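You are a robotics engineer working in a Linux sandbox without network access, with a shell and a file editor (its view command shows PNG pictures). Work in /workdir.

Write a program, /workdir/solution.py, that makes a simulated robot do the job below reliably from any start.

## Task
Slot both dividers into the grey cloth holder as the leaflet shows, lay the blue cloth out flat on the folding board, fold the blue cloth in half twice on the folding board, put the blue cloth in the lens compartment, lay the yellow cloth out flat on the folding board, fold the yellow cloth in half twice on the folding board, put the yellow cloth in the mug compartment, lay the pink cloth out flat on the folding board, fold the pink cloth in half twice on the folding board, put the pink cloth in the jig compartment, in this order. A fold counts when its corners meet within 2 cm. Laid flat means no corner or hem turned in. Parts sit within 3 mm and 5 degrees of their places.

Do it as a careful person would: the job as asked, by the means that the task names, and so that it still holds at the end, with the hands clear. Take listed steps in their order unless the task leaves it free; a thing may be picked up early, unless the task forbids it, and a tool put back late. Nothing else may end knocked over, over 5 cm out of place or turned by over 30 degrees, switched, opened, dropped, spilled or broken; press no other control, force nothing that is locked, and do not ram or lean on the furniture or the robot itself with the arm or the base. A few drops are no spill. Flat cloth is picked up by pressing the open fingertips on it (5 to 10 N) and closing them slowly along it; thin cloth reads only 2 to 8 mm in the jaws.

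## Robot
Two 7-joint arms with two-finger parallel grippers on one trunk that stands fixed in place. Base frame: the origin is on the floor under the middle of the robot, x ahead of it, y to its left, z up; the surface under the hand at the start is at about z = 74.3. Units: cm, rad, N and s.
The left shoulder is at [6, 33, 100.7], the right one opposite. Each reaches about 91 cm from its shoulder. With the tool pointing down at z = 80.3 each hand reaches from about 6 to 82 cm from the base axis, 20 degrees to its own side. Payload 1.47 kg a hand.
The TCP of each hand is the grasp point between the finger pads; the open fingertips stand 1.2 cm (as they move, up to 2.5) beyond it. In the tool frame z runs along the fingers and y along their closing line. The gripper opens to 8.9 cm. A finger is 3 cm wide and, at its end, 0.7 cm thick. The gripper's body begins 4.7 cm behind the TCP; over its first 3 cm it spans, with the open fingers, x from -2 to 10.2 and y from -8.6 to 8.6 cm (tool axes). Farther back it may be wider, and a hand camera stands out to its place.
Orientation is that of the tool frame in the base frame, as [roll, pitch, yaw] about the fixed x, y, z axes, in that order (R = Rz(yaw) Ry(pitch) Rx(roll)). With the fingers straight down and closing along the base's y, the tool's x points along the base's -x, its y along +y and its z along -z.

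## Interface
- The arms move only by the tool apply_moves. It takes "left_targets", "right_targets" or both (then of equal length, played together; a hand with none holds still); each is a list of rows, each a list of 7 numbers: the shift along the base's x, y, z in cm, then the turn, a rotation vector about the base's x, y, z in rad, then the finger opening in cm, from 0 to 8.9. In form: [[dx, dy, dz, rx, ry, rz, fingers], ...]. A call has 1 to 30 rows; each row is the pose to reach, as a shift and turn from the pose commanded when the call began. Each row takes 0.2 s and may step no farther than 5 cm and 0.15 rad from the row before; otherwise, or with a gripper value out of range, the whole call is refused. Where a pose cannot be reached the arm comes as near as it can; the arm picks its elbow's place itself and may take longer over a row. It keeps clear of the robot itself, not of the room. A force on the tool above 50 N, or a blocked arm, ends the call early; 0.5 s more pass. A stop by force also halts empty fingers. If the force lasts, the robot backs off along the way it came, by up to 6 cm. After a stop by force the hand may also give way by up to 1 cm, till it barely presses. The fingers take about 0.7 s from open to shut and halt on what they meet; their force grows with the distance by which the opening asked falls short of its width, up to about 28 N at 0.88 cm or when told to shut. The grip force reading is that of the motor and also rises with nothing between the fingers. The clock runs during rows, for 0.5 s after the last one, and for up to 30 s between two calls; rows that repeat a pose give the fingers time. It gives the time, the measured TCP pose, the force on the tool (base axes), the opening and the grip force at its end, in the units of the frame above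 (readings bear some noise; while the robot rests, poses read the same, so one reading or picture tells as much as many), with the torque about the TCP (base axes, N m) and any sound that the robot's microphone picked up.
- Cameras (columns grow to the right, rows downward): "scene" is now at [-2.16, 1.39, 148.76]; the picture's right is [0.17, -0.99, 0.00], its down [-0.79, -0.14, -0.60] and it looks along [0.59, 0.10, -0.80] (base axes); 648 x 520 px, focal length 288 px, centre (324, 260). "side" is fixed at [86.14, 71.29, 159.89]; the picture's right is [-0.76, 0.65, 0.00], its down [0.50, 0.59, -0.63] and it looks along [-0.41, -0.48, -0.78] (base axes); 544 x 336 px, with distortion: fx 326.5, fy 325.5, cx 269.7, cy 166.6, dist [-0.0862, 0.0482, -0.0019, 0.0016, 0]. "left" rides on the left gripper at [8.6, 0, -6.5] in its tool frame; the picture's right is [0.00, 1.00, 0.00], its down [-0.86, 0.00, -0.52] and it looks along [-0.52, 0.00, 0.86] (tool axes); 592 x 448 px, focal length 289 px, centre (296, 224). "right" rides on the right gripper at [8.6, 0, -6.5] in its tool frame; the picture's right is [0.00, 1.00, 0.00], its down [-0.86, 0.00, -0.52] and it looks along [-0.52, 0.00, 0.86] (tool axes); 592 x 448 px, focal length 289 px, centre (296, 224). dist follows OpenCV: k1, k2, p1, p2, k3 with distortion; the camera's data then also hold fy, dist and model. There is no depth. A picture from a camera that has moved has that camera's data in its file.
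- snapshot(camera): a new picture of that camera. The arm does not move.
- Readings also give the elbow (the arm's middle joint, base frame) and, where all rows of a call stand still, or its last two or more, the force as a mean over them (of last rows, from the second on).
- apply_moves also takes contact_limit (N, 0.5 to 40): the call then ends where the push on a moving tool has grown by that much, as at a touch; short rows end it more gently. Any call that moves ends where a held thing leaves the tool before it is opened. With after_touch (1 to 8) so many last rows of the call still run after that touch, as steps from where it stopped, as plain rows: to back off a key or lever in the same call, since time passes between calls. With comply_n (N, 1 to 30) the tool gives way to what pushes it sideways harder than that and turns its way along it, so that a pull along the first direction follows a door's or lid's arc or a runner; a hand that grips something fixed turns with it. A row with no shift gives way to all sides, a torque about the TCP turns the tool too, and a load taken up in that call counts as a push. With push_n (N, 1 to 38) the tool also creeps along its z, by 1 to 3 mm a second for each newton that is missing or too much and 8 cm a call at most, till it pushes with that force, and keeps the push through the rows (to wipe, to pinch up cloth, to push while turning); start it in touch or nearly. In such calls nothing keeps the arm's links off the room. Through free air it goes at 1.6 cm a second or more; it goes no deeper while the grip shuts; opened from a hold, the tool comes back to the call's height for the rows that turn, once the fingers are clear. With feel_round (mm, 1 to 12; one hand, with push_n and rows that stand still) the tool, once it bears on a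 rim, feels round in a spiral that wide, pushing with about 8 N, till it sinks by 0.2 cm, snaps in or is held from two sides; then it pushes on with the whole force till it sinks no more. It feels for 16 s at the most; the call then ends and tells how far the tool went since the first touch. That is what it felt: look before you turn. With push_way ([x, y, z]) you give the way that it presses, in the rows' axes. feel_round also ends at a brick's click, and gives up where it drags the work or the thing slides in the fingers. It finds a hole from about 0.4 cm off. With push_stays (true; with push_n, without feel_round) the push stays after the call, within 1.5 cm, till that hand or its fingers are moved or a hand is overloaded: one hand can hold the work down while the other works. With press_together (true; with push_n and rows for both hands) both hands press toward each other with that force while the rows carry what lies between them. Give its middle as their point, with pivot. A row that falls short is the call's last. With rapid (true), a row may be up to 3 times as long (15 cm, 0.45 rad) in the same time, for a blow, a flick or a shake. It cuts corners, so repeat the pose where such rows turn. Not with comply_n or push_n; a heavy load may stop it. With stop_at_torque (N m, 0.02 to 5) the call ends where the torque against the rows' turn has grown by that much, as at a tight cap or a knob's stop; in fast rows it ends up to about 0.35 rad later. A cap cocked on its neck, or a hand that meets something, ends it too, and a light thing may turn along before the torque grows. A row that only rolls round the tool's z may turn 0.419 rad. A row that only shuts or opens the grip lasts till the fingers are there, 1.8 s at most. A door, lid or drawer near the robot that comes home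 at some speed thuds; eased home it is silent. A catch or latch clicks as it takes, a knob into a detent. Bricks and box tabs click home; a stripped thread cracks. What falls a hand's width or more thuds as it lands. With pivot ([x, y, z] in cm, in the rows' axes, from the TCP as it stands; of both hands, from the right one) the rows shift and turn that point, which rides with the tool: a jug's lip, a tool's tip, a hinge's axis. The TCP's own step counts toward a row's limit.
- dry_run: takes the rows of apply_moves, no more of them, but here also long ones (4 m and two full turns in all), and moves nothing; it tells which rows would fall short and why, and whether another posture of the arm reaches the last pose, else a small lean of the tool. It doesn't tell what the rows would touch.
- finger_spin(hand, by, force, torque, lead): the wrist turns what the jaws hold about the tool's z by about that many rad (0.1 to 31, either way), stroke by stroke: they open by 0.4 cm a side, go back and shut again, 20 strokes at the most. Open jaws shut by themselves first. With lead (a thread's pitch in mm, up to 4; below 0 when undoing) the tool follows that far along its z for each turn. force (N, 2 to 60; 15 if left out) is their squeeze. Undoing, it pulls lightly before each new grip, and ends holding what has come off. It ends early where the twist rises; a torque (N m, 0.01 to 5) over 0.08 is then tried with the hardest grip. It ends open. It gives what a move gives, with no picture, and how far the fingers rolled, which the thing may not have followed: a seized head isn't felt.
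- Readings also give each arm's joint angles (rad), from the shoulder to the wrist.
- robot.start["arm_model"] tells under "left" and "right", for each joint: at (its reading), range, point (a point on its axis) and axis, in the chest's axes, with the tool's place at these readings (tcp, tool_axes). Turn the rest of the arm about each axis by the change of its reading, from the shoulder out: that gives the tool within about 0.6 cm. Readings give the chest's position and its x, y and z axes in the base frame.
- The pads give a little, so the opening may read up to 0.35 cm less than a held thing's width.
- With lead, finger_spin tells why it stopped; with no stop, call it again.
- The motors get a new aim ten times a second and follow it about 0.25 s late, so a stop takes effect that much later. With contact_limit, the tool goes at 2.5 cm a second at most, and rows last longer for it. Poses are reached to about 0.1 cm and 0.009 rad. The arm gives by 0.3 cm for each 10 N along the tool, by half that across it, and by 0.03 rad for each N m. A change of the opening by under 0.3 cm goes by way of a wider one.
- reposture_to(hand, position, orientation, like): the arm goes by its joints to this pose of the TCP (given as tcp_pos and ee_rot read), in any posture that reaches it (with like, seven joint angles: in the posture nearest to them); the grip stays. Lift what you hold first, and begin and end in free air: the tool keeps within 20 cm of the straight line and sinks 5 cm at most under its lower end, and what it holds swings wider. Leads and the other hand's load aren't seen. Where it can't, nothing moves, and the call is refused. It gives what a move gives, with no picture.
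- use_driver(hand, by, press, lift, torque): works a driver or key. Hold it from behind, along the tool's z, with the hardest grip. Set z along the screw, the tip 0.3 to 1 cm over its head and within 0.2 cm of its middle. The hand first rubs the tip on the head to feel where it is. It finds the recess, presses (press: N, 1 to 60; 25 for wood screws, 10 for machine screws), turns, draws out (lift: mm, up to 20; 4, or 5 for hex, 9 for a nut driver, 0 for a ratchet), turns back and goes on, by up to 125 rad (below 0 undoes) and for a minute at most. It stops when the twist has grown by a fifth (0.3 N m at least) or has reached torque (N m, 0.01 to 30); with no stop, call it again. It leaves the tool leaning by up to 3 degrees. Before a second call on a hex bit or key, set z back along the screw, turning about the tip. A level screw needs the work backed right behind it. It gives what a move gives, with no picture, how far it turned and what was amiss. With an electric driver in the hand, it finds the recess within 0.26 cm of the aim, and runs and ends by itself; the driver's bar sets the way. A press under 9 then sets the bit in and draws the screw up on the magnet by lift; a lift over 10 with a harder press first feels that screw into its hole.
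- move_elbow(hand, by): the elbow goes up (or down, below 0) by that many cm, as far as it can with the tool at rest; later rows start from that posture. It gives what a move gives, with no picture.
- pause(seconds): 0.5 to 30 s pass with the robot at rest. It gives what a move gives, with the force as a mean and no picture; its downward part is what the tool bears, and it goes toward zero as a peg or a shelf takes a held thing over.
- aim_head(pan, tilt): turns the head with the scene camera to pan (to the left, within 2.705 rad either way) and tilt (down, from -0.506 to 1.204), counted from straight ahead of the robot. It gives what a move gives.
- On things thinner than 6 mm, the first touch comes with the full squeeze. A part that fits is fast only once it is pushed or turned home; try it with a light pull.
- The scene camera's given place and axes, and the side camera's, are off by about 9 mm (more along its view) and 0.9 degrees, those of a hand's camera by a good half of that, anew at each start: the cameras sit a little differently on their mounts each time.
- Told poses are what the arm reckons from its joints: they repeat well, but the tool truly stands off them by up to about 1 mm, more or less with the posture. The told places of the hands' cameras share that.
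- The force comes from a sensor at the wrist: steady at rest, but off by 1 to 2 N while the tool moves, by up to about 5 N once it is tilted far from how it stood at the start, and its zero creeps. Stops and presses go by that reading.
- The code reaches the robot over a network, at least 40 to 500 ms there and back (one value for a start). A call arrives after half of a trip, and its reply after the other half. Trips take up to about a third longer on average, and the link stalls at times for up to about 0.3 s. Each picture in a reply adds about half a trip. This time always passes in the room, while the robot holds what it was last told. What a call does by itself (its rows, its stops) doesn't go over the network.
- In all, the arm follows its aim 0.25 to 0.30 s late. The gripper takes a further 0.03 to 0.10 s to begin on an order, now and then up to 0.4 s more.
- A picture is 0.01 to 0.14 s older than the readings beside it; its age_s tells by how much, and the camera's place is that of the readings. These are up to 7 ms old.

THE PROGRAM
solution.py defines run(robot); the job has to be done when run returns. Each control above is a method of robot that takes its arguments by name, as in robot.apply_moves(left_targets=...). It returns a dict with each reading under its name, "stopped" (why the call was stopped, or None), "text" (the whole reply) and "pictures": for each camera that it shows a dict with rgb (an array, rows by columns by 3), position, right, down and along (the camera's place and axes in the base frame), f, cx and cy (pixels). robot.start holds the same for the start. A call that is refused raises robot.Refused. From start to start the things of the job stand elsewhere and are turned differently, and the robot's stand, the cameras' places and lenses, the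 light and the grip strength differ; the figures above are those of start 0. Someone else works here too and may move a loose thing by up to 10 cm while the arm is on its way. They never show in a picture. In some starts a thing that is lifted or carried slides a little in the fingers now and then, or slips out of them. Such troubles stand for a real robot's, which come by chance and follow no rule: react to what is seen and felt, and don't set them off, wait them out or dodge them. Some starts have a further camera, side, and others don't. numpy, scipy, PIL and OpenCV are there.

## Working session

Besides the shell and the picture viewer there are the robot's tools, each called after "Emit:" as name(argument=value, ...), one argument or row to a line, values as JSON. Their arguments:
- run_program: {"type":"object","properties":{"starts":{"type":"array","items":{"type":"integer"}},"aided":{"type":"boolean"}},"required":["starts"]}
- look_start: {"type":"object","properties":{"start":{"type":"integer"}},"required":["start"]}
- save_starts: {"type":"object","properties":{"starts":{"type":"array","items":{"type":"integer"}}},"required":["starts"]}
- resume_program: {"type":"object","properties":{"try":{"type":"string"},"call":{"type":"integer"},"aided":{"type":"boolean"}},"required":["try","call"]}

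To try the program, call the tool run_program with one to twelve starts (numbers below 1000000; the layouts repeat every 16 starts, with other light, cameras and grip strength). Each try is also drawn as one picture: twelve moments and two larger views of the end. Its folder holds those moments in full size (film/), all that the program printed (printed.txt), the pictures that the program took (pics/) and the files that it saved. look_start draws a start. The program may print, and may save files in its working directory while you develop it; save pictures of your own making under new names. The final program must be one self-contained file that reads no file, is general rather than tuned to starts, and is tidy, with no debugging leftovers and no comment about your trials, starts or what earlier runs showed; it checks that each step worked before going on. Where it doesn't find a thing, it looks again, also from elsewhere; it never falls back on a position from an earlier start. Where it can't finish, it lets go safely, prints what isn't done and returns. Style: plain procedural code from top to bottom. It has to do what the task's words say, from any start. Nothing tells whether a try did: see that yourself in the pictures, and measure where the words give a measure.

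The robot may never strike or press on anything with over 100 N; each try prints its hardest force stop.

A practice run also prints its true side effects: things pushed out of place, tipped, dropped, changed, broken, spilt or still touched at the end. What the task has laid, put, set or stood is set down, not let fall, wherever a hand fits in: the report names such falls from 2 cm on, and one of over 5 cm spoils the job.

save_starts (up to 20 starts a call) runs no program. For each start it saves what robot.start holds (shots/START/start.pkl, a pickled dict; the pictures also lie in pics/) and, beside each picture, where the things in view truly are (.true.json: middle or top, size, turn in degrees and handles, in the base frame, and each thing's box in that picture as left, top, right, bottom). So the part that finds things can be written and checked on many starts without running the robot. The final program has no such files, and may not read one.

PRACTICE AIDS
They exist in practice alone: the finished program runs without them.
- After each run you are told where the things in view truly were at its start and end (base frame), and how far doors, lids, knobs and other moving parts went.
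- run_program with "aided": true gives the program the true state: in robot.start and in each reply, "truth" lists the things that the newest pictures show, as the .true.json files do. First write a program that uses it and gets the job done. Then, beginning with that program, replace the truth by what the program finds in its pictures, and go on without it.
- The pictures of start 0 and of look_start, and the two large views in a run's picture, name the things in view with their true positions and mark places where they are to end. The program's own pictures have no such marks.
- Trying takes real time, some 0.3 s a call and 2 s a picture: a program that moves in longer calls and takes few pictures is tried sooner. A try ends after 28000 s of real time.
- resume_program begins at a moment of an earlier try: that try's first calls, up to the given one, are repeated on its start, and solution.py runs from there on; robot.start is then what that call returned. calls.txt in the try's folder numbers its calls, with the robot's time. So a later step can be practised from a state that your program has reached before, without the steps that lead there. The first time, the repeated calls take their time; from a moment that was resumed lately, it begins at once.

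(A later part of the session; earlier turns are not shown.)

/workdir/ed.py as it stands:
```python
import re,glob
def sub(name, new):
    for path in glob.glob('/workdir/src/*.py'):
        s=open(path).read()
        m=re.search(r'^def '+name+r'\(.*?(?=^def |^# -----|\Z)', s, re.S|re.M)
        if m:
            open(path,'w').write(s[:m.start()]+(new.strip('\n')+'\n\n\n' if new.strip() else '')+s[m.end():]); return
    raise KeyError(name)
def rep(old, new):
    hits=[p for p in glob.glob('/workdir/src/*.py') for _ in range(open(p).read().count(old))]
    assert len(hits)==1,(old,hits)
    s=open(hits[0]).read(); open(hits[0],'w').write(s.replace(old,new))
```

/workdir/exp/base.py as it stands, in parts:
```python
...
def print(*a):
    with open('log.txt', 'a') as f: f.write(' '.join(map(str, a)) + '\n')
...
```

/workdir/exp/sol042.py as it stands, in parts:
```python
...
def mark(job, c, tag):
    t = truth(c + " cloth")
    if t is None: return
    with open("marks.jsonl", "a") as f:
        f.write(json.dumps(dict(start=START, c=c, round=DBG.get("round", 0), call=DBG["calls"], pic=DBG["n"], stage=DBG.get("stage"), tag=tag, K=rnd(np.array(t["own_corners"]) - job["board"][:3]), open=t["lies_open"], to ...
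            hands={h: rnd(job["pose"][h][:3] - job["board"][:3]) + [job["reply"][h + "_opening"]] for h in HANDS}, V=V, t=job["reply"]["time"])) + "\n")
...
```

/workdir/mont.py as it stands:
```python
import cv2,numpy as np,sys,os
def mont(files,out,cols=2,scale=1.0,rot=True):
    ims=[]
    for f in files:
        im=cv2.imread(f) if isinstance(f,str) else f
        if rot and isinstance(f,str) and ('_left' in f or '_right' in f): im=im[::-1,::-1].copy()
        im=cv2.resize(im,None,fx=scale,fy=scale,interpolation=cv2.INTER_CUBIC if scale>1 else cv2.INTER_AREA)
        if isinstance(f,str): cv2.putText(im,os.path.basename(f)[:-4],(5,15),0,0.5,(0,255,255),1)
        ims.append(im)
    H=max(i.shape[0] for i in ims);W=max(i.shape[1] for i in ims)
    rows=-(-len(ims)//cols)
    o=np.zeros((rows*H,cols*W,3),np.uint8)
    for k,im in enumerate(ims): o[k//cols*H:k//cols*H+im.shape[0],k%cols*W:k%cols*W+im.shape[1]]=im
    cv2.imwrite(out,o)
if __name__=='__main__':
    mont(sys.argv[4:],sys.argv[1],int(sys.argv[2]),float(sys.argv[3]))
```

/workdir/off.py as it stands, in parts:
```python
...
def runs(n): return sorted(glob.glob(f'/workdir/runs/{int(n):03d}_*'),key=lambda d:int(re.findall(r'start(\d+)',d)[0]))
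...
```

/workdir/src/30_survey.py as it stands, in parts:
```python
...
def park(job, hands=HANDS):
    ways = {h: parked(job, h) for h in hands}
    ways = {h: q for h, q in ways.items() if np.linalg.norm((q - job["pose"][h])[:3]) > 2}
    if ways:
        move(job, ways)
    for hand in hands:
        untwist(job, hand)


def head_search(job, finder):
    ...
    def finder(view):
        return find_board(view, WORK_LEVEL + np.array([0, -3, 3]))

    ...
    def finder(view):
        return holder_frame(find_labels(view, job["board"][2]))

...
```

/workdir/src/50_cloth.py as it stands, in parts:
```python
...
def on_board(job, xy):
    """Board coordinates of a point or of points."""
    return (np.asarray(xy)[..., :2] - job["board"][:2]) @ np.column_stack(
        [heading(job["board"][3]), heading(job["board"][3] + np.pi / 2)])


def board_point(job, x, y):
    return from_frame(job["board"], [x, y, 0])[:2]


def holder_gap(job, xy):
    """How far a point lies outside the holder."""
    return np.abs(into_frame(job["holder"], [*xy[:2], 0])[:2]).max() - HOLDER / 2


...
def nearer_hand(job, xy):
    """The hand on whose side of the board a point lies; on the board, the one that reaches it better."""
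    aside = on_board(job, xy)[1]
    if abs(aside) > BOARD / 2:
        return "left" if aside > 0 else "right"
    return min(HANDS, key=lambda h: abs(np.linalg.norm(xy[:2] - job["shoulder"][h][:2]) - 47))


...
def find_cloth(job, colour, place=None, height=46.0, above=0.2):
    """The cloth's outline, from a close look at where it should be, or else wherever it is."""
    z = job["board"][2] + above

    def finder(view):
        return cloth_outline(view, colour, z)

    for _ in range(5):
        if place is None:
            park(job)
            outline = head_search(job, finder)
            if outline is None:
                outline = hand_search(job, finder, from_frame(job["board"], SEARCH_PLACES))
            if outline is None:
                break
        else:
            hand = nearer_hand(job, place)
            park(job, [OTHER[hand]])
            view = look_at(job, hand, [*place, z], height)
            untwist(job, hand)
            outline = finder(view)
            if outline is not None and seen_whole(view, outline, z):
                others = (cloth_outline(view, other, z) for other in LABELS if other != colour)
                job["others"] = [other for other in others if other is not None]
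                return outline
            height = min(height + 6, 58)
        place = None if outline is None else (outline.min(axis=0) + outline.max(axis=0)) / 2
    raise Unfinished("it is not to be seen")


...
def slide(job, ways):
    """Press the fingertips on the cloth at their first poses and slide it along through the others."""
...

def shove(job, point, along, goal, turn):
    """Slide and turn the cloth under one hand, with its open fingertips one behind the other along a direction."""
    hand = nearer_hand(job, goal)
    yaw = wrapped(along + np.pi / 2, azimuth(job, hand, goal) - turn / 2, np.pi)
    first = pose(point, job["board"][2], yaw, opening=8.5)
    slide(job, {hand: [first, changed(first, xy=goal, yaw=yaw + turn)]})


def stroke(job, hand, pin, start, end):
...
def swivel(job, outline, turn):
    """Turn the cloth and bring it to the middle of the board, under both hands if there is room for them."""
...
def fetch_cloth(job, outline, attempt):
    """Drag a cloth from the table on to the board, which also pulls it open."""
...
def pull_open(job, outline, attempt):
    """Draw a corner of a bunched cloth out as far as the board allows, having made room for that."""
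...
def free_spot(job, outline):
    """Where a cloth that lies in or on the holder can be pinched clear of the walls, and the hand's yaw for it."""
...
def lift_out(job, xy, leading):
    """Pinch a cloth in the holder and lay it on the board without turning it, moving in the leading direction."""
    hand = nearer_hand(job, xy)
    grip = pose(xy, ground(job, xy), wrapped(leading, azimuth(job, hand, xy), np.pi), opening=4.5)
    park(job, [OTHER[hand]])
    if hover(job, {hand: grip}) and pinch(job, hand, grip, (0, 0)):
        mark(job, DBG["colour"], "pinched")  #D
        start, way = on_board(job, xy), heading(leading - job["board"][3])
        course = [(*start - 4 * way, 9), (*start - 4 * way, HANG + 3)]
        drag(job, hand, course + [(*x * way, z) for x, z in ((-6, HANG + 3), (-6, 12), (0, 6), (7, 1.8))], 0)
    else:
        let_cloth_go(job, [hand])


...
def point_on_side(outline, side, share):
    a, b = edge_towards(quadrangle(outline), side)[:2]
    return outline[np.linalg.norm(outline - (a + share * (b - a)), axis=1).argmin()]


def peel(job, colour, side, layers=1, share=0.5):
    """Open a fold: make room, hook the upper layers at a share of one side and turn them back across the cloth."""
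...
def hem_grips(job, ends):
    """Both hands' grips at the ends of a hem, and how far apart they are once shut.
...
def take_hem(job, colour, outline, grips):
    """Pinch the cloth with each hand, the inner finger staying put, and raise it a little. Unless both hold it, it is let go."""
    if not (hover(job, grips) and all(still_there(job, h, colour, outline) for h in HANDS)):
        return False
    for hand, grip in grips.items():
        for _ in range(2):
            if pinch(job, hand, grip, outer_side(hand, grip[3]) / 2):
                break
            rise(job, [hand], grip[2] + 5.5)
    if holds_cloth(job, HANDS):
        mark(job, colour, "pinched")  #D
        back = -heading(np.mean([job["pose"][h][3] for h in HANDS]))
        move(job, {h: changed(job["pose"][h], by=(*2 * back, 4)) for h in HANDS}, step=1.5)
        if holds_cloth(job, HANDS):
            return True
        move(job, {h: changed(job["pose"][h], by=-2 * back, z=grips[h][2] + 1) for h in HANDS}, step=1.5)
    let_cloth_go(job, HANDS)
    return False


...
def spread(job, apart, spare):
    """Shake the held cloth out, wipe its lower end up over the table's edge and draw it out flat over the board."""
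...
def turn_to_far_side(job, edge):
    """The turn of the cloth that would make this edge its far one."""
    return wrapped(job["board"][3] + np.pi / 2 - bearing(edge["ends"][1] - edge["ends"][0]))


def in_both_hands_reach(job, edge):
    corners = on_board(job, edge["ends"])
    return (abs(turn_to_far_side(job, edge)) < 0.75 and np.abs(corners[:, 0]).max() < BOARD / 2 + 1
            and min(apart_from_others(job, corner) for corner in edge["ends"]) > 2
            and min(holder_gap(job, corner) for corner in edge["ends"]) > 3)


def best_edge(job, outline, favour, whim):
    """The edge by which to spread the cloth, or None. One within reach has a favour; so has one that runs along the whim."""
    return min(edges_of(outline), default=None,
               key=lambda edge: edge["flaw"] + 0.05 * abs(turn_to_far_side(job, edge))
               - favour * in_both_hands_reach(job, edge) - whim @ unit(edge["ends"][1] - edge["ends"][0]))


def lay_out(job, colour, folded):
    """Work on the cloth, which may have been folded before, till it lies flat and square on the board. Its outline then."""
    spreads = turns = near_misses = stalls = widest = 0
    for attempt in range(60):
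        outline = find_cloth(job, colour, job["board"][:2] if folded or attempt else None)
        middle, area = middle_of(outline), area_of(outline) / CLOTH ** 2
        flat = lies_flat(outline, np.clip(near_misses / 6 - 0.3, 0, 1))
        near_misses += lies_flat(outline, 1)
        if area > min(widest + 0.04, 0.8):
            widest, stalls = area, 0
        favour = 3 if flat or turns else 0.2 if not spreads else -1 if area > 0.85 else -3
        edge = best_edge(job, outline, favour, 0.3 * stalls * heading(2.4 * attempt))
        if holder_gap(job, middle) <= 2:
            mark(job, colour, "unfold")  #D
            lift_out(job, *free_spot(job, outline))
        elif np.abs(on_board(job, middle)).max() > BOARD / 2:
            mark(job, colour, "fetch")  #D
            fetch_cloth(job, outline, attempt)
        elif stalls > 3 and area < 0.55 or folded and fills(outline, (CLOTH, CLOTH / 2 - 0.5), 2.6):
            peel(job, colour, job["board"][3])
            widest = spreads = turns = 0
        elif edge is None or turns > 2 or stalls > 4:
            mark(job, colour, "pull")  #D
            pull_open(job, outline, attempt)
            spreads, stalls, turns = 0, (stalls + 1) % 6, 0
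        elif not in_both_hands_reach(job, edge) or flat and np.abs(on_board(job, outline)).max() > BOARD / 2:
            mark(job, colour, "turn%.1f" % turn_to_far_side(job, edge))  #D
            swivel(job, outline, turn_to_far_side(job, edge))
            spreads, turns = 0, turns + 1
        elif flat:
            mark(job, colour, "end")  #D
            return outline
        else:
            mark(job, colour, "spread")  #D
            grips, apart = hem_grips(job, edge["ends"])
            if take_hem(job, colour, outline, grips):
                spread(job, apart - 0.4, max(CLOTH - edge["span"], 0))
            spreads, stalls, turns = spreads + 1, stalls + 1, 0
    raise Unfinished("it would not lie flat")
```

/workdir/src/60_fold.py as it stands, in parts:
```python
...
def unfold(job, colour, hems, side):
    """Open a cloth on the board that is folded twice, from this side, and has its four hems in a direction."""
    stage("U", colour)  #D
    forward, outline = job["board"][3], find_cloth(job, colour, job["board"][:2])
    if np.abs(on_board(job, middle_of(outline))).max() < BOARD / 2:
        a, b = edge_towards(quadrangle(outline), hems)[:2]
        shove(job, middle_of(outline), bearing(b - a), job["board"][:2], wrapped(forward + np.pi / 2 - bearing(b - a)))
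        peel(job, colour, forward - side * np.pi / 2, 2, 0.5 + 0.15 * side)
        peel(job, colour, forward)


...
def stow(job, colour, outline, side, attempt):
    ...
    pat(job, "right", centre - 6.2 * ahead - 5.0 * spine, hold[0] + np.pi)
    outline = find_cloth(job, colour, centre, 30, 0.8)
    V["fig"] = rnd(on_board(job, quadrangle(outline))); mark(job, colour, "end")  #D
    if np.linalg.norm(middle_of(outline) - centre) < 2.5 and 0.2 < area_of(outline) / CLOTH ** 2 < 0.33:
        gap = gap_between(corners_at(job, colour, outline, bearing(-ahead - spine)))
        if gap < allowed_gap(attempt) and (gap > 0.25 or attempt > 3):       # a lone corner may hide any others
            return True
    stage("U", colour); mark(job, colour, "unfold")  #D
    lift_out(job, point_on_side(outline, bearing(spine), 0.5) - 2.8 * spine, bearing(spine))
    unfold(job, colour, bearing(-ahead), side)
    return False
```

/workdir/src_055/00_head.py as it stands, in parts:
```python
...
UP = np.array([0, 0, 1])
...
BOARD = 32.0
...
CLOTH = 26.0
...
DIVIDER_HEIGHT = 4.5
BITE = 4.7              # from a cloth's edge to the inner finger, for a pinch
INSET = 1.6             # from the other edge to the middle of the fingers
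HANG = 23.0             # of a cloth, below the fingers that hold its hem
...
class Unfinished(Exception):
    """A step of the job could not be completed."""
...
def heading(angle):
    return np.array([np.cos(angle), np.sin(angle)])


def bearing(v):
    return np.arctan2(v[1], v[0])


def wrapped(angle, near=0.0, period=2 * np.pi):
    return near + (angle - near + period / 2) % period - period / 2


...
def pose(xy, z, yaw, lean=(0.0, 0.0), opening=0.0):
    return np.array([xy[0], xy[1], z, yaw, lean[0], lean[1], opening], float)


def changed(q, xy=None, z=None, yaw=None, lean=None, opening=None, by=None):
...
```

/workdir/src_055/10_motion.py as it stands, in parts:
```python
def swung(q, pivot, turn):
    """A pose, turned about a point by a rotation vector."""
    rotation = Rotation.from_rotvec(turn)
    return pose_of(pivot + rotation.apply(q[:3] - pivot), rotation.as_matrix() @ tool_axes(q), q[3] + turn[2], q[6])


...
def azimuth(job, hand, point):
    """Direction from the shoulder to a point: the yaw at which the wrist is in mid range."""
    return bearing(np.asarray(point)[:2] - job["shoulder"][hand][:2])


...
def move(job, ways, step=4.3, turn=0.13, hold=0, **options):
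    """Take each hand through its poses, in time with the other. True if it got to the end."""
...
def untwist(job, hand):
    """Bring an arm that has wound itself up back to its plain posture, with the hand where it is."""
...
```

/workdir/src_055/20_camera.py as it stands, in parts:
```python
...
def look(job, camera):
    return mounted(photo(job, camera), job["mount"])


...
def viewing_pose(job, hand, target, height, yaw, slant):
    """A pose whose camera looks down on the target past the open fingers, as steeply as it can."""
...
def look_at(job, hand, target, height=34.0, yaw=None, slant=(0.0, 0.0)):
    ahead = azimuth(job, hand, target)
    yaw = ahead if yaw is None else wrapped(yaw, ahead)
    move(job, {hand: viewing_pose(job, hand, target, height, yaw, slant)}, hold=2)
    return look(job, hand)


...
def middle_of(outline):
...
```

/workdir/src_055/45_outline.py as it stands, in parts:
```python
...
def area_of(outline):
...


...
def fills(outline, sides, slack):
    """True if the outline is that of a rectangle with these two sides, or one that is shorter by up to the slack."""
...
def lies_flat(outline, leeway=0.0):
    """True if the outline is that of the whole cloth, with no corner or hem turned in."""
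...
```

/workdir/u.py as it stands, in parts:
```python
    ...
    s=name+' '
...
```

```bash
cd /workdir && sed -n '62,100p;320,334p' runs/055_start225/log.txt | cut -c1-190; grep -c "out of reach" runs/055*/log.txt; grep -h "out of reach" runs/05[45]*/log.txt | sed 's/.*\[\([a-z_>]*\)\] t=.*!!/\1/' | cut -c1-150 | sort | cut -d' ' -f1 | uniq -c
```

```text
  #62 [sight_divider>park] t=114.3 | r [46.85, -37.43, 104.34, -0.1, -0.0, -0.0] F=[-0.7, 0.0, -0.5] o=8.88 g=0.0
  #63 photo p019 scene None
  #64 [divider_view>look_at] t=117.5 | r [63.19, -0.13, 96.42, 0.0, 0.5, -0.0] F=[-0.3, 0.2, 0.1] o=8.88 g=0.1
  #65 photo p020 right None
  #66 [slot_divider>fetch_divider] t=122.4 | r [77.19, -2.82, 80.76, 1.63, 0.09, 0.5] F=[-0.2, -0.2, 0.0] o=2.44 g=0.2
  #67 [slot_divider>fetch_divider] t=124.6 | r [77.12, -2.85, 76.71, 1.63, 0.09, 0.5] F=[-0.2, 0.2, 0.0] o=2.44 g=0.0
  #68 [fetch_divider>set_fingers] t=126.4 | r [77.12, -2.83, 76.81, 1.63, 0.09, 0.51] F=[-0.2, 0.2, -0.1] o=0.4 g=25.7
  #69 [slot_divider>fetch_divider] t=128.6 | r [77.18, -2.67, 79.16, 1.63, 0.1, 0.5] F=[-0.3, -0.2, -1.0] o=0.4 g=26.0
  #70 [slot_divider>fetch_divider] t=133.2 | r [52.78, -42.0, 83.26, 1.62, -0.02, 0.5] F=[0.2, 0.0, -0.8] o=0.4 g=25.5
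  #71 [slot_divider>fetch_divider] t=136.9 | r [49.0, -38.43, 83.29, 0.0, 0.49, 0.0] F=[-0.4, -0.2, -1.0] o=0.4 g=25.3
  #72 [slot_divider>insert_divider] t=138.2 | r [48.94, -38.44, 83.88, -0.0, 0.61, -0.0] F=[0.0, -0.1, -1.0] o=0.4 g=25.7
  #73 [slot_divider>insert_divider] t=140.2 | r [48.96, -38.54, 81.69, -0.0, 0.61, -0.0] F=[-0.1, -0.1, -0.7] o=0.4 g=25.5
  #74 [slot_divider>insert_divider] t=142.8 | r [48.65, -38.52, 81.76, -0.0, 0.62, -0.0] F=[1.0, -0.1, -0.9] o=0.4 g=25.8 TOUCH
  #75 [slot_divider>insert_divider] t=145.4 | r [48.9, -38.51, 80.07, -0.0, 0.5, -0.0] F=[6.9, 0.0, 1.6] o=0.4 g=25.9
  #76 [slot_divider>insert_divider] t=148.6 | r [48.9, -38.43, 77.02, -0.0, 0.5, 0.0] F=[1.5, 1.3, 10.8] o=0.4 g=25.3
  #77 [let_divider_go>set_fingers] t=150.8 | r [48.85, -38.43, 76.99, 0.0, 0.5, 0.0] F=[-0.2, -0.2, 0.0] o=2.39 g=0.0
  #78 [slot_divider>let_divider_go] t=152.3 | r [46.52, -38.46, 80.46, 0.0, 0.49, 0.0] F=[0.0, -0.1, 0.1] o=2.39 g=0.1
  #79 [let_divider_go>rise] t=153.7 | r [46.54, -38.48, 87.27, 0.0, 0.49, 0.0] F=[0.3, -0.1, 0.1] o=2.39 g=0.0
  #80 [divider_view>look_at] t=155.3 | r [46.84, -37.82, 87.77, -0.08, 0.47, -0.02] F=[0.0, -0.2, -0.1] o=2.88 g=0.0 !! right hand out of reach, approached as far as the arm can: row 1 (row 
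  #81 photo p021 right None
  #82 [sight_divider>park] t=156.3 | r [46.93, -37.82, 89.78, -0.08, 0.42, -0.02] F=[0.1, 0.0, 0.0] o=8.88 g=0.0 !! right hand out of reach, approached as far as the arm can: row 1 (row 1: j
  #83 photo p022 scene None
  #84 [divider_view>look_at] t=164.9 | r [51.15, -24.05, 95.7, -1.58, -0.01, -0.57] F=[0.2, -0.2, 0.0] o=8.88 g=0.1
  #85 photo p023 right None
  #86 [divider_view>look_at] t=166.6 | r [51.14, -29.45, 97.84, -1.58, 0.0, -0.28] F=[0.2, -0.1, 0.0] o=8.88 g=0.1
  #87 photo p024 right None
  #88 [divider_view>look_at] t=168.3 | r [51.07, -35.26, 98.26, -1.58, 0.01, 0.02] F=[0.0, -0.2, -0.1] o=8.88 g=0.0
  #89 photo p025 right None
@pose [52.39, -38.63, 76.46] [-1.0, -0.0, 0.0] [0.0, 0.03, 1.0]
   TRUTH orange divider {'centre': [52.4, -38.5, 76.7], 'yaw': -180.0, 'tilt': 0, 'foot_top_z': [74.4, 78.9]}
  #90 [sight_divider>park] t=171.8 | r [46.94, -37.36, 104.37, -0.1, -0.0, 0.0] F=[0.2, 0.3, 0.0] o=8.88 g=0.0
  #91 photo p026 scene None
  #92 [divider_view>look_at] t=175.3 | r [51.22, -25.42, 96.39, -1.58, -0.0, -0.5] F=[0.1, -0.2, 0.1] o=8.88 g=0.0
  #93 photo p027 right None
  #94 [slot_divider>fetch_divider] t=179.1 | r [48.8, -38.52, 80.27, 0.0, -0.0, -0.0] F=[0.2, 0.2, 0.2] o=2.35 g=0.0
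  #95 [slot_divider>fetch_divider] t=181.3 | r [48.77, -38.57, 76.19, 0.0, -0.0, -0.0] F=[0.1, 0.0, 0.0] o=2.35 g=0.0
  #96 [fetch_divider>set_fingers] t=182.9 | r [48.75, -38.54, 76.16, 0.0, -0.0, -0.0] F=[0.1, 0.8, 0.1] o=0.4 g=25.6
  #97 [slot_divider>fetch_divider] t=184.3 | r [48.9, -38.56, 78.71, 0.0, 0.0, 0.0] F=[-0.2, 2.8, -1.4] o=0.4 g=25.9
  #98 [slot_divider>fetch_divider] t=186.5 | r [49.06, -38.56, 82.88, 0.0, -0.0, -0.0] F=[0.0, -0.1, -0.7] o=0.4 g=25.7
  #314 [drag>work_fingers] t=659.3 | r [49.94, -16.35, 74.77, 0.0, 0.0, -0.01] F=[0.0, 1.2, 4.8] o=4.51 g=0.7
  #315 [let_cloth_go>rise] t=660.2 | r [49.86, -16.47, 74.93, 0.0, 0.0, -0.01] F=[0.6, 0.2, 0.3] o=4.47 g=0.3
  #316 [drag>let_cloth_go] t=661.6 | r [49.86, -16.45, 74.91, 0.0, 0.0, -0.01] F=[0.5, 0.4, 0.4] o=4.47 g=0.0
  #317 [clear_cloth>rise] t=662.9 | r [49.83, -16.47, 79.17, 0.0, 0.0, -0.01] F=[0.4, 0.0, -0.2] o=4.47 g=0.0
  #318 [clear_cloth>rise] t=663.9 | r [49.88, -16.41, 85.31, 0.0, 0.0, -0.01] F=[0.3, 0.2, -0.2] o=4.47 g=0.0
  #319 [find_cloth>look_at] t=666.2 | r [45.66, -4.51, 109.29, 0.62, 0.27, 0.19] F=[0.5, 0.0, 0.1] o=8.88 g=0.1
  #320 photo p055 right U blue
  #321 [set_down>hover] t=669.2 | r [46.65, -13.25, 84.28, 0.0, 0.0, -0.0] F=[0.4, 0.2, 0.0] o=8.48 g=0.0
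  #322 [slide>set_down] t=670.2 | r [46.74, -13.21, 76.87, 0.0, 0.0, -0.0] F=[0.5, 0.3, 0.6] o=8.48 g=0.0
  #323 [set_down>touch_down] t=673.0 | r [46.72, -13.12, 73.36, 0.0, 0.0, 0.0] F=[0.4, -0.3, 1.8] o=8.48 g=0.4 TOUCH
  #324 [shove>slide] t=675.6 | r [47.14, -13.23, 73.09, -0.04, -0.04, -0.01] F=[0.0, -4.7, 3.1] o=8.61 g=5.6 !! stopped in row 9 (right hand): the force on the tool passed its limit at 58 N 
  #325 [clear_cloth>rise] t=676.6 | r [47.08, -13.24, 73.91, -0.03, -0.04, -0.01] F=[0.5, -0.3, 0.1] o=8.48 g=0.0 !! stopped in row 3 (right hand): the held thing left the tool; the commande
  #326 [clear_cloth>rise] t=677.8 | r [46.99, -13.36, 85.26, -0.03, -0.04, -0.01] F=[0.3, 0.5, 0.0] o=8.48 g=0.0
  #327 [find_cloth>look_at] t=680.0 | r [45.63, -4.55, 109.24, 0.62, 0.27, 0.19] F=[0.5, 0.2, -0.2] o=8.76 g=0.0
  #328 photo p056 right U blue
runs/055_start224/log.txt:0
runs/055_start225/log.txt:2
runs/055_start226/log.txt:0
runs/055_start228/log.txt:0
runs/055_start229/log.txt:2
runs/055_start230/log.txt:0
runs/055_start231/log.txt:1
runs/055_start232/log.txt:0
runs/055_start234/log.txt:1
runs/055_start237/log.txt:0
runs/055_start238/log.txt:0
runs/055_start239/log.txt:1
      7 corners_at>look_at
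      2 divider_view>look_at
      1 pinch>work_fingers
     10 scoop>take
      1 set_down>hover
      1 sight_divider>park
      6 spread>draw_out
```

```bash
cd /workdir && grep "out of reach" runs/05[45]*/log.txt | grep -v "divider" | sed 's/runs.//; s/.log.txt//; s/F=.*!!//; s/hand out of reach, approached as far as the arm can://; s/(1 is at the shoulder)//' | cut -c1-230; python3 u.py 55 2>/dev/null | grep -A3 "225" | cut -c1-900 | head -8
```

```text
054_start210:  #344 [scoop>take] t=662.1 | l [21.69, -12.83, 75.85, -1.62, 0.55, -0.2]  left  row 8 (row 8: the arm would meet the robot's body; short by 0.4 cm and 0.017 rad)
054_start210:  #378 [scoop>take] t=743.0 | r [22.12, -3.44, 74.8, 1.58, 0.51, 0.0]  right  row 10 (row 10: the arm would meet the robot's body; short by 0.4 cm and 0.0 rad)
054_start210:  #401 [scoop>take] t=795.6 | r [21.79, -3.38, 75.66, 1.57, 0.56, -0.0]  right  row 8 (row 8: the arm would meet the robot's body; short by 0.4 cm and 0.017 rad)
054_start210:  #409 [scoop>take] t=815.9 | r [21.96, -3.35, 75.13, 1.57, 0.53, -0.0]  right  row 10 (row 10: the arm would meet the robot's body; short by 0.7 cm and 0.017 rad)
054_start210:  #417 [scoop>take] t=835.9 | r [21.76, -3.4, 75.63, 1.57, 0.55, -0.0]  right  row 8 (row 8: the arm would meet the robot's body; short by 0.4 cm and 0.017 rad)
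054_start210:  #425 [scoop>take] t=854.9 | r [21.75, -3.4, 75.58, 1.57, 0.55, 0.0]  right  row 8 (row 8: the arm would meet the robot's body; short by 0.4 cm and 0.017 rad)
054_start210:  #433 [scoop>take] t=873.3 | r [21.71, -3.34, 75.8, 1.57, 0.56, 0.0]  right  row 8 (row 8: the arm would meet the robot's body; short by 0.6 cm and 0.035 rad)
054_start210:  #441 [scoop>take] t=891.4 | r [21.7, -3.38, 75.88, 1.57, 0.57, 0.0]  right  row 8 (row 8: the arm would meet the robot's body; short by 0.6 cm and 0.035 rad)
054_start210:  #449 [scoop>take] t=910.2 | r [21.78, -3.4, 75.74, 1.57, 0.56, 0.0]  right  row 8 (row 8: the arm would meet the robot's body; short by 0.5 cm and 0.035 rad)
054_start210:  #837 [set_down>hover] t=1731.8 | l [32.44, -15.64, 85.23, 0.81, 0.0, -0.0]  left  row 2 (row 2: the arm would meet the other arm; short by 0.8 cm and 0.105 rad)
054_start210:  #1062 [scoop>take] t=2208.6 | r [22.05, -10.56, 75.07, 1.57, 0.53, -0.0]  right  row 9 (row 9: the arm would meet the robot's body; short by 0.3 cm and 0.017 rad)
054_start210:  #1086 [corners_at>look_at] t=2271.6 | r [24.22, -44.5, 86.27, -0.56, 0.27, -0.17]  right  row 3 (row 3: joint 2, 4 at its end ; short by 1.0 cm and 0.0 rad)
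054_start215:  #240 [corners_at>look_at] t=519.0 | r [28.43, -26.47, 84.25, 0.29, 0.31, 0.09]  right  row 4 (row 4: joint 2, 4 at its end ; short by 1.9 cm and 0.035 rad)
054_start217:  #641 [corners_at>look_at] t=1582.8 | r [28.98, -35.24, 84.33, -0.1, 0.32, -0.03]  right  row 4 (row 4: joint 2, 4 at its end ; short by 2.0 cm and 0.035 rad)
054_start221:  #214 [spread>draw_out] t=509.5 | l [19.54, -23.44, 93.24, -0.0, -0.2, 0.0]  left  row 12 (row 12: the arm would meet the other arm; short by 1.9 cm and 0.0 rad)
054_start221:  #215 [spread>draw_out] t=510.7 | l [19.51, -23.45, 93.27, -0.0, -0.2, 0.0]  left  row 1 (row 1: the arm would meet the other arm; short by 2.0 cm and 0.0 rad)
054_start221:  #487 [spread>draw_out] t=1183.4 | l [19.82, -23.47, 92.02, 0.0, -0.2, -0.0]  left  row 12 (row 12: the arm would meet the other arm; short by 0.6 cm and 0.0 rad)
054_start221:  #488 [spread>draw_out] t=1184.5 | l [19.78, -23.46, 91.95, -0.0, -0.2, -0.0]  left  row 1 (row 1: the arm would meet the other arm; short by 1.3 cm and 0.0 rad)
054_start221:  #528 [spread>draw_out] t=1283.6 | l [19.52, -23.47, 92.79, -0.0, -0.2, 0.0]  left  row 12 (row 12: the arm would meet the other arm; short by 1.4 cm and 0.0 rad)
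054_start221:  #529 [spread>draw_out] t=1284.7 | l [19.59, -23.47, 92.66, 0.0, -0.2, 0.0]  left  row 1 (row 1: the arm would meet the other arm; short by 1.7 cm and 0.0 rad)
054_start221:  #578 [pinch>work_fingers] t=1411.0 | l [50.84, -23.88, 74.45, -0.06, 0.0, -0.0]  left  row 11 (row 11: the arm is stretched; short by 0.1 cm and 0.0 rad)
055_start229:  #573 [corners_at>look_at] t=1281.5 | r [27.88, -23.01, 83.06, 0.43, 0.29, 0.14]  right  row 4 (row 4: joint 2, 4 at its end ; short by 0.5 cm and 0.0 rad)
055_start229:  #731 [corners_at>look_at] t=1660.2 | r [28.14, -35.11, 85.38, -0.07, 0.32, -0.02]  right  row 4 (row 4: joint 2, 4 at its end ; short by 3.7 cm and 0.052 rad)
055_start231:  #252 [corners_at>look_at] t=549.4 | r [28.5, -26.26, 84.05, 0.29, 0.31, 0.1]  right  row 4 (row 4: joint 2, 4 at its end ; short by 1.6 cm and 0.035 rad)
055_start234:  #520 [corners_at>look_at] t=1112.2 | r [28.41, -37.04, 84.67, -0.17, 0.32, -0.06]  right  row 4 (row 4: joint 2, 4 at its end ; short by 2.5 cm and 0.017 rad)
225b0 f53t92s96 flat99 F1 1.0 1.2 F2 1.7 S 1.6 (1.8)u27 P27[0.14 0.44] P15[0.14 0.36][0.14 0.44][0.14 0.48] @737
225b1 t24p26p27p26p27 P28[0.14 0.44][0.14 0.61][0.14 0.23]t38s38t39s41t37s37t45s45t42s43t42t43s44t56s68t92s92t97s96t96s96 flat97 F1 0.8 1.3 F2 1.0 @2310
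226b0 f44s78 flat99 F1 1.3 0.4 F2 1.7 S 2.2 (2.4) @521
226y0 f32s55t60s50t81s82t96 flat97 F1 0.1 1.9 P52[0.10 0.23] @1074
226y1 s73 flat97 F1 2.1 0.7 P52[0.04 0.64][0.14 0.49][0.14 0.49] @1383
```

```bash
cd /workdir && cat > e3.py <<'E'
from ed import *
rep('''    move(job, {hand: viewing_pose(job, hand, target, height, yaw, slant)}, hold=2)
    return look(job, hand)
''','''    for _ in range(2):
        arrived = move(job, {hand: viewing_pose(job, hand, target, height, yaw, slant)}, hold=2)
        untwist(job, hand)
        if arrived:
            break
    return look(job, hand)
''')
rep('''            untwist(job, hand)
            outline = finder(view)
''','''            outline = finder(view)
''')
sub('shove','''
def shove(job, point, along, goal, turn):
    """Slide and turn the cloth under one hand, with both open fingertips on the board, in line along a direction."""
    hand, limit = nearer_hand(job, goal), BOARD / 2 - 1 - 4.75 * np.abs(heading(along - job["board"][3]))
    yaw = wrapped(along + np.pi / 2, azimuth(job, hand, goal) - turn / 2, np.pi)
    first = pose(board_point(job, *np.clip(on_board(job, point), -limit, limit)), job["board"][2], yaw, opening=8.5)
    slide(job, {hand: [first, changed(swung(first, np.append(point, 0), turn * UP), by=goal - point)]})
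''')
E
python3 e3.py; python3 u.py 55 2>/dev/null | cut -c1-260
```

```text
224b0 f47t59t74s79 flat98 F1 1.4 1.4 P50[0.07 0.20] @519
224b1 s70 flat99 F1 0.9 1.1 F2 2.4 P27[0.14 0.40] P51[0.07 0.44][0.07 0.24] @953
224b2 s74 flat98 F1 1.5 0.5 F2 2.2 P27[0.14 0.32] P43[0.14 0.24] @1300
224b3 s59t63 P63[0.14 0.24]t28s27t27s28t49s49t48s48t50s51 flat96 F1 1.1 0.4 F2 1.0 S 1.4 (1.9) @2243
224y0 f31s72 @2361
225b0 f53t92s96 flat99 F1 1.0 1.2 F2 1.7 S 1.6 (1.8)u27 P27[0.14 0.44] P15[0.14 0.36][0.14 0.44][0.14 0.48] @737
225b1 t24p26p27p26p27 P28[0.14 0.44][0.14 0.61][0.14 0.23]t38s38t39s41t37s37t45s45t42s43t42t43s44t56s68t92s92t97s96t96s96 flat97 F1 0.8 1.3 F2 1.0 @2310
226b0 f44s78 flat99 F1 1.3 0.4 F2 1.7 S 2.2 (2.4) @521
226y0 f32s55t60s50t81s82t96 flat97 F1 0.1 1.9 P52[0.10 0.23] @1074
226y1 s73 flat97 F1 2.1 0.7 P52[0.04 0.64][0.14 0.49][0.14 0.49] @1383
226y2 t28s28t28s30t50s50t95s96t95s94t95s95 flat96 F1 1.1 1.4 F2 2.2 S 2.5 (2.6)u26 @2296
228b0 f50t90s97 flat99 F1 0.8 2.0 P51[0.10 0.20] @469
228b1 s69 flat99 F1 1.7 0.8 F2 1.3 S 1.0 (1.1) @769
228y0 f31s56 flat99 F1 0.9 1.5 F2 1.3 S 1.5 (1.7) @1101
228p0 f99t92s92 flat99 F1 0.8 0.7 F2 0.9 S 1.6 (1.7)u26 P28[0.14 0.31] P48[0.14 0.20] @1613
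228p1 s81 flat99 F1 0.9 1.2 F2 1.4 S 1.6 (1.8)u27 P28[0.14 0.23] P40[0.14 0.70][0.14 0.31][0.14 0.51] @2099
228p2 s31t38s38 @2318
229b0 f44s77 flat99 F1 1.4 0.7 F2 2.1 S 2.3 (2.3)u28 P28[0.14 0.52] P42[0.14 0.22] @654
229b1 s68t90 flat96 F1 2.2 1.1 P51[0.07 0.18] @946
229b2 s74t97 flat96 F1 1.0 1.1 F2 1.6 S 0.7 (1.4) @1281
229y0 f32s63 flat99 F1 1.1 0.7 F2 4.8 S 2.5 (4.1)u27 P24[0.14 0.22] P47[0.00 0.22] @1859
229y1 t32s32t34s35t68s69t94s94 @2317
230b0 f50t80s90 flat99 F1 0.9 1.3 F2 1.3 S 1.0 (1.4) @603
230y0 f33s65t65s70 flat99 F1 0.9 0.6 F2 1.0 S 3.5 (3.5) @1076
230p0 f52t87s86 flat99 F1 0.6 0.7 F2 0.7 S 1.1 (1.5)u27 P30[0.14 0.72][0.14 0.19] P23[0.14 0.61][0.14 0.19] @1611
230p1 s22s21s22s22 P22[0.14 0.76][0.14 0.72][0.14 0.87]s21s22s24s25t26s28t30s32 @2331
231b0 f44t87s87 flat99 F1 0.4 1.0 F2 0.5 S 0.8 (1.5)u27 P25[0.07 0.39] P38[0.14 0.21] @713
231b1 s66t74s75t83s84t96s98 flat98 F1 0.8 1.0 P51[0.07 0.64][0.14 0.28] @1287
231b2 s72 flat99 F1 1.7 2.0 F2 2.7 S 2.1 (2.2)u26 P23[0.14 0.99][0.14 0.71][0.14 0.76] P31[0.14 0.97][0.14 0.28] @1794
231b3 t32s33t33s33t69s69t82s82t88s88 @2364
232b0 f47t93s95t99s99t99s99t99s99t99s99t99s99t99s99t99s99t99s99t99s99t99s99t99s99t99s99t99s99t99s99t99s99t99s99t99 @2296
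234b0 f52s69 flat99 @363
234b1  flat99 @496
234b2  flat99 F1 1.6 0.2 F2 1.2 S 1.1 (1.1) @713
234y0 f32s56t95 flat96 F1 0.5 1.3 F2 2.7 S 3.1 (3.2) @1112
234p0 f53t84s83 flat99 F1 0.6 2.1 P53[0.04 0.29] @1381
234p1 s32t39s40t38s39t35s36t37s39 P32[0.14 0.64][0.14 0.64][0.14 0.88]s30t33s34t37s39 @2298
238b0 f46t87s89 flat99 F1 0.9 1.0 F2 1.3 S 1.1 (1.2) @634
238y0 f32f35t50s53t64s66 flat99 F1 0.3 1.4 F2 2.1 P26[0.14 0.32] P48[0.14 0.16] @1158
238y1 s70 flat96 F1 0.3 0.6 F2 0.9 S 2.6 (2.6)u26 P25[0.14 0.85][0.14 0.48] P20[0.14 0.32][0.14 0.23] @1721
238y2 t26s27t68s74t92s92t93s94t94s92t95 @2293
239b0 f49t93s94 flat99 F1 0.8 1.2 F2 1.2 S 1.1 (1.2) @577
239y0 f34f35s62t74s75 flat98 F1 1.3 1.6 F2 1.2 S 1.1 (1.1) @1022
239p0 f54s95 flat99 F1 1.8 0.6 F2 2.1 P28[0.14 0.25] P45[0.14 0.68][0.07 0.15] @1417
239p1 s80 flat99 F1 1.1 1.6 F2 1.3 S 1.2 (1.6)u28 P25[0.14 0.33] P50[0.10 0.15] @1841
239p2 s68t97 flat97 F1 0.9 1.4 F2 1.8 S 2.1 (2.1)u26 P25[0.14 0.80][0.14 0.75][0.14 0.25] @2298
```

```bash
cd /workdir && cat > e4.py <<'E'
from ed import *
sub('lay_out','''
def lay_out(job, colour, folded):
    """Work on the cloth, which may have been folded before, till it lies flat and square on the board. Its outline then."""
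    spreads = turns = near_misses = stalls = widest = 0
    for attempt in itertools.takewhile(lambda _: job["reply"]["time"] < PATIENCE, itertools.count()):
        outline = find_cloth(job, colour, job["board"][:2] if folded or attempt else None)
        middle, area = middle_of(outline), area_of(outline) / CLOTH ** 2
        flat = lies_flat(outline, np.clip(near_misses / 6 - 0.3, 0, 1))
        near_misses += lies_flat(outline, 1)
        if abs(area - widest) > (0.04 if area > widest else 0.2):
            widest, stalls = area, 0
        favour = 3 if flat or turns else 0.2 if not spreads else -1 if area > 0.85 else -3
        edge = best_edge(job, outline, favour, 0.3 * np.clip(stalls - (area > 0.8), 0, 4) * heading(2.4 * attempt))
        if holder_gap(job, middle) <= 2:
            mark(job, colour, "unfold")  #D
            lift_out(job, *free_spot(job, outline))
        elif np.abs(on_board(job, middle)).max() > BOARD / 2:
            mark(job, colour, "fetch")  #D
            fetch_cloth(job, outline, attempt)
        elif area < 0.55 and (stalls % 7 == 6 or folded and not stalls and fills(outline, (CLOTH, CLOTH / 2 - 0.5), 2.6)):
            peel(job, colour, job["board"][3] + stalls // 7 * np.pi / 2)
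            spreads, stalls, turns = 0, stalls + 1, 0
        elif edge is None or turns > 2 or area < 0.8 and stalls % 7 in (3, 6):
            mark(job, colour, "pull")  #D
            pull_open(job, outline, attempt)
            spreads, stalls, turns = 0, stalls + 1, 0
        elif not in_both_hands_reach(job, edge) or flat and np.abs(on_board(job, outline)).max() > BOARD / 2:
            mark(job, colour, "turn%.1f" % turn_to_far_side(job, edge))  #D
            swivel(job, outline, turn_to_far_side(job, edge))
            spreads, turns = 0, turns + 1
        elif flat:
            mark(job, colour, "end")  #D
            return outline
        else:
            mark(job, colour, "spread")  #D
            grips, apart = hem_grips(job, edge["ends"])
            if take_hem(job, colour, outline, grips):
                spread(job, apart - 0.4, max(CLOTH - edge["span"], 0))
            spreads, stalls, turns = spreads + 1, stalls + 1, 0
    raise Unfinished("it would not lie flat in good time")
''')
rep('''BITE = 4.7 ''','''PATIENCE = 6000         # seconds after which no cloth is begun anew
BITE = 4.7 ''')
rep('''((-6, HANG + 3), (-6, 12), (0, 6), (7, 1.8))]''','''((-12, HANG + 3), (-12, 19), (-3, 12), (5, 5), (10, 1.5))]''')
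rep('''    lift_out(job, point_on_side(outline, bearing(spine), 0.5) - 2.8 * spine, bearing(spine))
    unfold(job, colour, bearing(-ahead), side)
    return False
''','''    lift_out(job, point_on_side(outline, bearing(-spine), 0.5) + 2.8 * spine, bearing(spine))
    unfold(job, colour, bearing(-ahead), side)
    return False
''')
E
python3 e4.py; cat > d44.py <<'E'
from off import *
import json
for n in sys.argv[1:]:
  for d in runs(n):
    if not os.path.exists(d+'/marks.jsonl'): continue
    M=[json.loads(l) for l in open(d+'/marks.jsonl')]
    for i,m in enumerate(M):
        if m['tag']=='unfold' and i+2<len(M):
            print(d[-3:],m['c'][0],m['round'],[(x['tag'],x['hands']['right'][3], np.round(np.array(x['K'])[:,2],1).tolist()) for x in M[i+1:i+3]], np.round(np.array(M[i+2]['K'])[:,:2],1).tolist())
E
python3 d44.py 55
```

```text
225 b 0 [('pinched', 0.88, [1.2, 0.7, 0.6, 0.6]), ('peel', 8.8, [0.1, 0.1, 0.3, 0.5])] [[7.2, 5.4], [5.8, 5.8], [0.7, 6.2], [2.4, 4.8]]
228 p 0 [('pinched', 0.39, [1.5, 1.1, 0.3, 0.2]), ('peel', 8.81, [0.1, 0.2, 0.1, 0.1])] [[7.1, 5.5], [2.7, 7.7], [3.8, 6.3], [4.8, 3.5]]
228 p 1 [('pinched', 0.2, [0.3, 0.2, 0.9, 0.7]), ('peel', 8.89, [0.1, 0.3, 0.1, 0.1])] [[-6.8, -3.1], [-0.2, -3.3], [8.0, -6.7], [-9.6, -5.6]]
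229 b 0 [('pinched', 0.7, [0.4, 0.2, 0.2, 0.2]), ('peel', 8.88, [0.2, 0.2, 0.2, 0.2])] [[3.7, -5.8], [7.3, -5.9], [8.4, -2.4], [3.0, -1.4]]
229 y 0 [('pinched', 0.67, [2.6, 0.4, 0.2, 0.2]), ('peel', 8.84, [0.4, 0.6, 0.2, 0.2])] [[7.9, 7.0], [-1.4, 6.1], [1.3, 5.2], [5.3, 2.3]]
230 p 0 [('pinched', 0.91, [0.8, 0.5, 0.2, 0.2]), ('peel', 8.89, [0.2, 0.1, 0.1, 0.4])] [[9.3, -1.1], [9.5, 3.8], [1.2, 1.5], [-1.1, -1.3]]
231 b 0 [('pinched', 0.39, [1.7, 1.0, 0.8, 0.3]), ('peel', 8.81, [0.6, 0.3, 0.2, 0.2])] [[6.9, 6.3], [1.6, 6.0], [0.2, 5.9], [1.4, 3.7]]
231 b 2 [('pinched', 0.44, [0.8, 0.8, 2.2, 0.3]), ('peel', 8.81, [0.2, 0.2, 0.9, 0.2])] [[4.7, -5.5], [6.3, -5.8], [6.0, -5.2], [-2.6, -3.1]]
238 y 1 [('pinched', 0.92, [1.5, 0.5, 1.4, 1.3]), ('peel', 8.88, [0.4, 0.2, 0.1, 2.8])] [[5.2, 9.4], [2.4, -10.4], [-3.0, -4.6], [4.4, -0.2]]
239 p 1 [('pinched', 0.33, [1.4, 0.2, 0.3, 0.8]), ('peel', 8.88, [0.1, 0.1, 0.1, 0.1])] [[7.5, 4.6], [2.0, 4.2], [3.3, 6.8], [4.4, 6.8]]
239 p 2 [('pinched', 1.0, [0.2, 0.8, 0.5, 0.3]), ('peel', 8.88, [0.3, 0.4, 1.7, 1.5])] [[4.6, 5.4], [5.9, 3.0], [4.2, 4.2], [5.0, 6.4]]
```

```bash
cd /workdir && cat > e5.py <<'E'
from ed import *
rep('''+ 2.8 * spine, bearing(spine))''','''+ 2.8 * spine, bearing(-spine))''')
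rep('''        peel(job, colour, forward - side * np.pi / 2, 2, 0.5 + 0.15 * side)
''','''        if area_of(outline) < 0.36 * CLOTH ** 2:
            peel(job, colour, forward - side * np.pi / 2, 2, 0.5 + 0.15 * side)
''')
rep('Open a cloth on the board that is folded twice','Open a cloth on the board that was folded twice')
E
python3 e5.py; cat > exp/e29.py <<'E'
END = 2600
def variants(job, colour, n): pass
_find_cloth = find_cloth
def find_cloth(job, *a):
    if job["reply"]["time"] > END: raise Unfinished("time")
    return _find_cloth(job, *a)
E
cat fake.py | head -60; cat d42.py; python3 d42.py 55 | cut -c1-200 | head -70
```

```text
"""smoke test of solution.py with a kinematic stub"""
import pickle,os,sys,traceback
os.makedirs('/tmp/fk_start0',exist_ok=True); os.chdir('/tmp/fk_start0'); os.system('rm -f /tmp/fk_start0/*')
exec(open('/workdir/solution.py').read())
class Fake:
    class Refused(Exception): pass
    def __init__(s):
        s.start=pickle.load(open('/workdir/shots/5/start.pkl','rb')); s.r={k:v for k,v in s.start.items() if k!='pictures'}; s.r.update(stopped=None,text=''); s.poly=None; s.held=.3
    def apply_moves(s,**k):
        s.r=dict(s.r,stopped=None); n=0
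        for h in HANDS:
            rows=k.get(h+'_targets')
            if not rows: continue
            rows=np.array(rows); assert 1<=len(rows)<=30,len(rows); assert np.isfinite(rows).all(); assert n in(0,len(rows)); n=len(rows)
            d=np.diff(np.vstack([np.zeros(7),rows]),axis=0); m=3 if k.get('rapid') else 1
            assert np.linalg.norm(d[:,:3],axis=1).max()<5*m and 0<=rows[:,6].min() and rows[:,6].max()<=8.9
            R=Rotation.from_rotvec(rows[-1,3:6])*Rotation.from_euler('xyz',s.r[h+'_ee_rot']); p=np.array(s.r[h+'_tcp_pos'])+rows[-1,:3]
            z=p[2]+TIP*R.as_matrix()[2,2]
            if k.get('contact_limit',9)<8 and z<74.5: p[2]+=74.5-z; s.r['stopped']='touch'
            s.r.update({h+'_tcp_pos':list(p),h+'_ee_rot':list(R.as_euler('xyz')),h+'_opening':max(rows[-1,6],s.held)})
        s.r['time']+=.2*n+.6
        return s.r
    def reposture_to(s,**k): return s.r
    def snapshot(s,camera):
        R=Rotation.from_euler('xyz',s.r[camera+'_ee_rot']).as_matrix()
        p=dict(position=np.array(s.r[camera+'_tcp_pos'])+R@[8.6,0,-6.5],right=R@[0,1,0],down=R@unit([-.86,0,-.52]),along=R@unit([-.52,0,.86]),f=289,cx=296,cy=224,camera=camera,rgb=np.full((448,592,3),60,np.uint8))
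        v=mounted(p,{}); P=np.array(s.poly,float); P=np.concatenate([np.linspace(a,b,40) for a,b in zip(P,np.roll(P,-1,0))])
        px=np.clip(project(v,np.column_stack([P+[45,3.5],np.full(len(P),74.6)])),-3000,3000)
        cv2.fillPoly(p['rgb'],[px.round().astype(np.int32)],(60,110,200))
        return dict(s.r,pictures={camera:p})
rb=Fake(); job=connect(rb)
job.update(board=np.array([45,3.5,74.3,0]),holder=np.array([47.5,-33.5,74.4,0]),table=74.0,front=-19,slotted=2,others=[],level={h:74.3 for h in HANDS})
def box(a,b,c,d): return [(a,c),(b,c),(b,d),(a,d)]
def T(name,poly,f):
    rb.poly=poly; t=rb.r['time']
    if 'stage' in globals(): stage('L','blue')
    try: r=f(find_cloth(job,'blue',job['board'][:2])); print(name,'ok',None if r is None else np.shape(r) or r,'%.0fs'%(rb.r['time']-t))
    except Unfinished as e: print(name,'unfinished',e)
    except Exception: print(name); traceback.print_exc()
    rb.r['time']=0
sq=box(-13,13,-13,13); strip=box(-5,8,-13,13)
T('lay',[(-13,-13),(13,-13),(13,8),(8,13),(-13,13)],lambda o:lay_out(job,'blue',True))
T('F1',box(-13,8,-13,13),lambda o:fold_once(job,'blue',o,0))
for side in (1,-1):
    T('peel',strip,lambda o:peel(job,'blue',0.0))
    T('unfold',box(-6,7,-6,7),lambda o:unfold(job,'blue',1.57,side))
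    _sh=shove
    def shove(*a): _sh(*a); rb.poly=NEXT
    NEXT=box(-21.2,4.8,-2,11); T('F2',strip,lambda o:fold_again(job,'blue',side,0))
    rb.held=.45; NEXT=box(-21.2,-8,-13,0); T('S',box(-6,7,-6,7),lambda o:stow(job,'blue',o,side,0)); rb.held=.3
    shove=_sh
_lc=layer_corners
def layer_corners(v,c,p,o): return [p[:2]-heading(o)*.8,p[:2]+heading(o)*.8]
T('match',strip,lambda o:match_corners(job,'blue',np.array([53,3.5]),0.0,'left'))
from st import *
R=[]
for n in sys.argv[1].split(','):
  for name,L,t in rounds(n):
    if ('S','end') not in t or ('L','end') not in t: continue
    i=idx(t); r=t['F2','ready']['K'][i]; sg=1
    if r[0,0]<r[3,0]: i=i[::-1]; sg=-1
    m=t['S','ready']; r=m['K'][i]; p=t['S','pinched']; P=p['K'][i]; e=t['F2','end']['K'][i]; E=t['S','end']['K'][i]
    if D(e)>2.3: continue
    o=np.hypot(r[:,0]+19,np.minimum(r[:,2]+.2-.2*np.arange(4),0))
    R.append((o.min(),'%s z%4.1f pz %s o%.2f m%d %.1f>%.1f%s'%(' '.join('%.1f'%x for x in o),r[0,2],' '.join('%.0f'%abs(x) for x in P[:,2]),p['hands']['right'][3],m['V']['misses'],D(e),D(E),'*' if D(E)>2.05 else ' ')))
R=[s for _,s in sorted(R)]; k=(len(R)+1)//2
for j in range(k): print(' | '.join(R[j::k]))
0.0 0.9 0.4 0.5 z-0.2 pz 0 2 1 2 o0.46 m0 1.0>3.5* | 1.2 2.2 1.7 1.2 z-0.8 pz 2 3 3 3 o0.46 m0 1.3>1.0 
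1.7 0.5 1.3 2.9 z-1.1 pz 2 2 3 2 o0.43 m0 2.2>2.5* | 1.2 2.0 1.4 1.5 z-1.1 pz 2 3 3 3 o0.44 m0 1.6>0.7 
1.7 1.3 0.7 2.1 z-0.9 pz 2 2 1 3 o0.44 m0 0.9>2.6* | 1.3 2.3 2.2 1.8 z-0.6 pz 2 3 3 3 o0.39 m0 1.4>1.6 
2.1 0.7 1.8 2.5 z-0.4 pz 3 2 3 4 o0.48 m0 1.7>1.6  | 1.3 1.6 1.6 2.4 z-0.6 pz 1 2 3 4 o0.48 m0 1.0>1.4 
1.4 2.1 1.8 0.9 z-0.5 pz 2 3 3 3 o0.43 m0 1.3>1.0  | 1.4 2.2 2.2 2.5 z-1.0 pz 2 3 3 4 o0.43 m0 0.9>1.6 
1.7 0.9 1.8 1.7 z-0.8 pz 2 2 2 3 o0.41 m0 2.1>2.3* | 1.5 2.3 2.1 1.5 z-0.9 pz 2 3 3 3 o0.40 m0 1.2>1.1 
0.9 2.1 2.0 1.2 z-0.5 pz 2 3 3 3 o0.45 m0 1.2>1.1  | 1.5 2.0 2.0 2.3 z-1.0 pz 2 3 3 4 o0.39 m0 0.5>0.8 
2.1 2.4 1.9 0.9 z-0.8 pz 2 3 3 3 o0.52 m0 1.7>2.2* | 2.6 2.0 2.2 1.7 z-1.3 pz 3 3 3 3 o0.45 m0 1.8>2.1*
1.2 2.1 1.7 1.0 z-0.6 pz 2 3 3 3 o0.40 m0 1.3>1.2  | 1.8 2.5 2.2 2.5 z-1.3 pz 2 3 3 4 o0.46 m0 0.7>1.1 
1.8 1.9 2.0 1.1 z-0.8 pz 2 3 3 3 o0.44 m0 1.2>1.1  | 2.1 2.2 2.2 2.4 z-0.7 pz 3 3 3 4 o0.44 m0 1.3>1.1 
1.5 2.3 2.0 1.2 z-0.7 pz 2 3 3 3 o0.43 m0 1.3>1.5 
```

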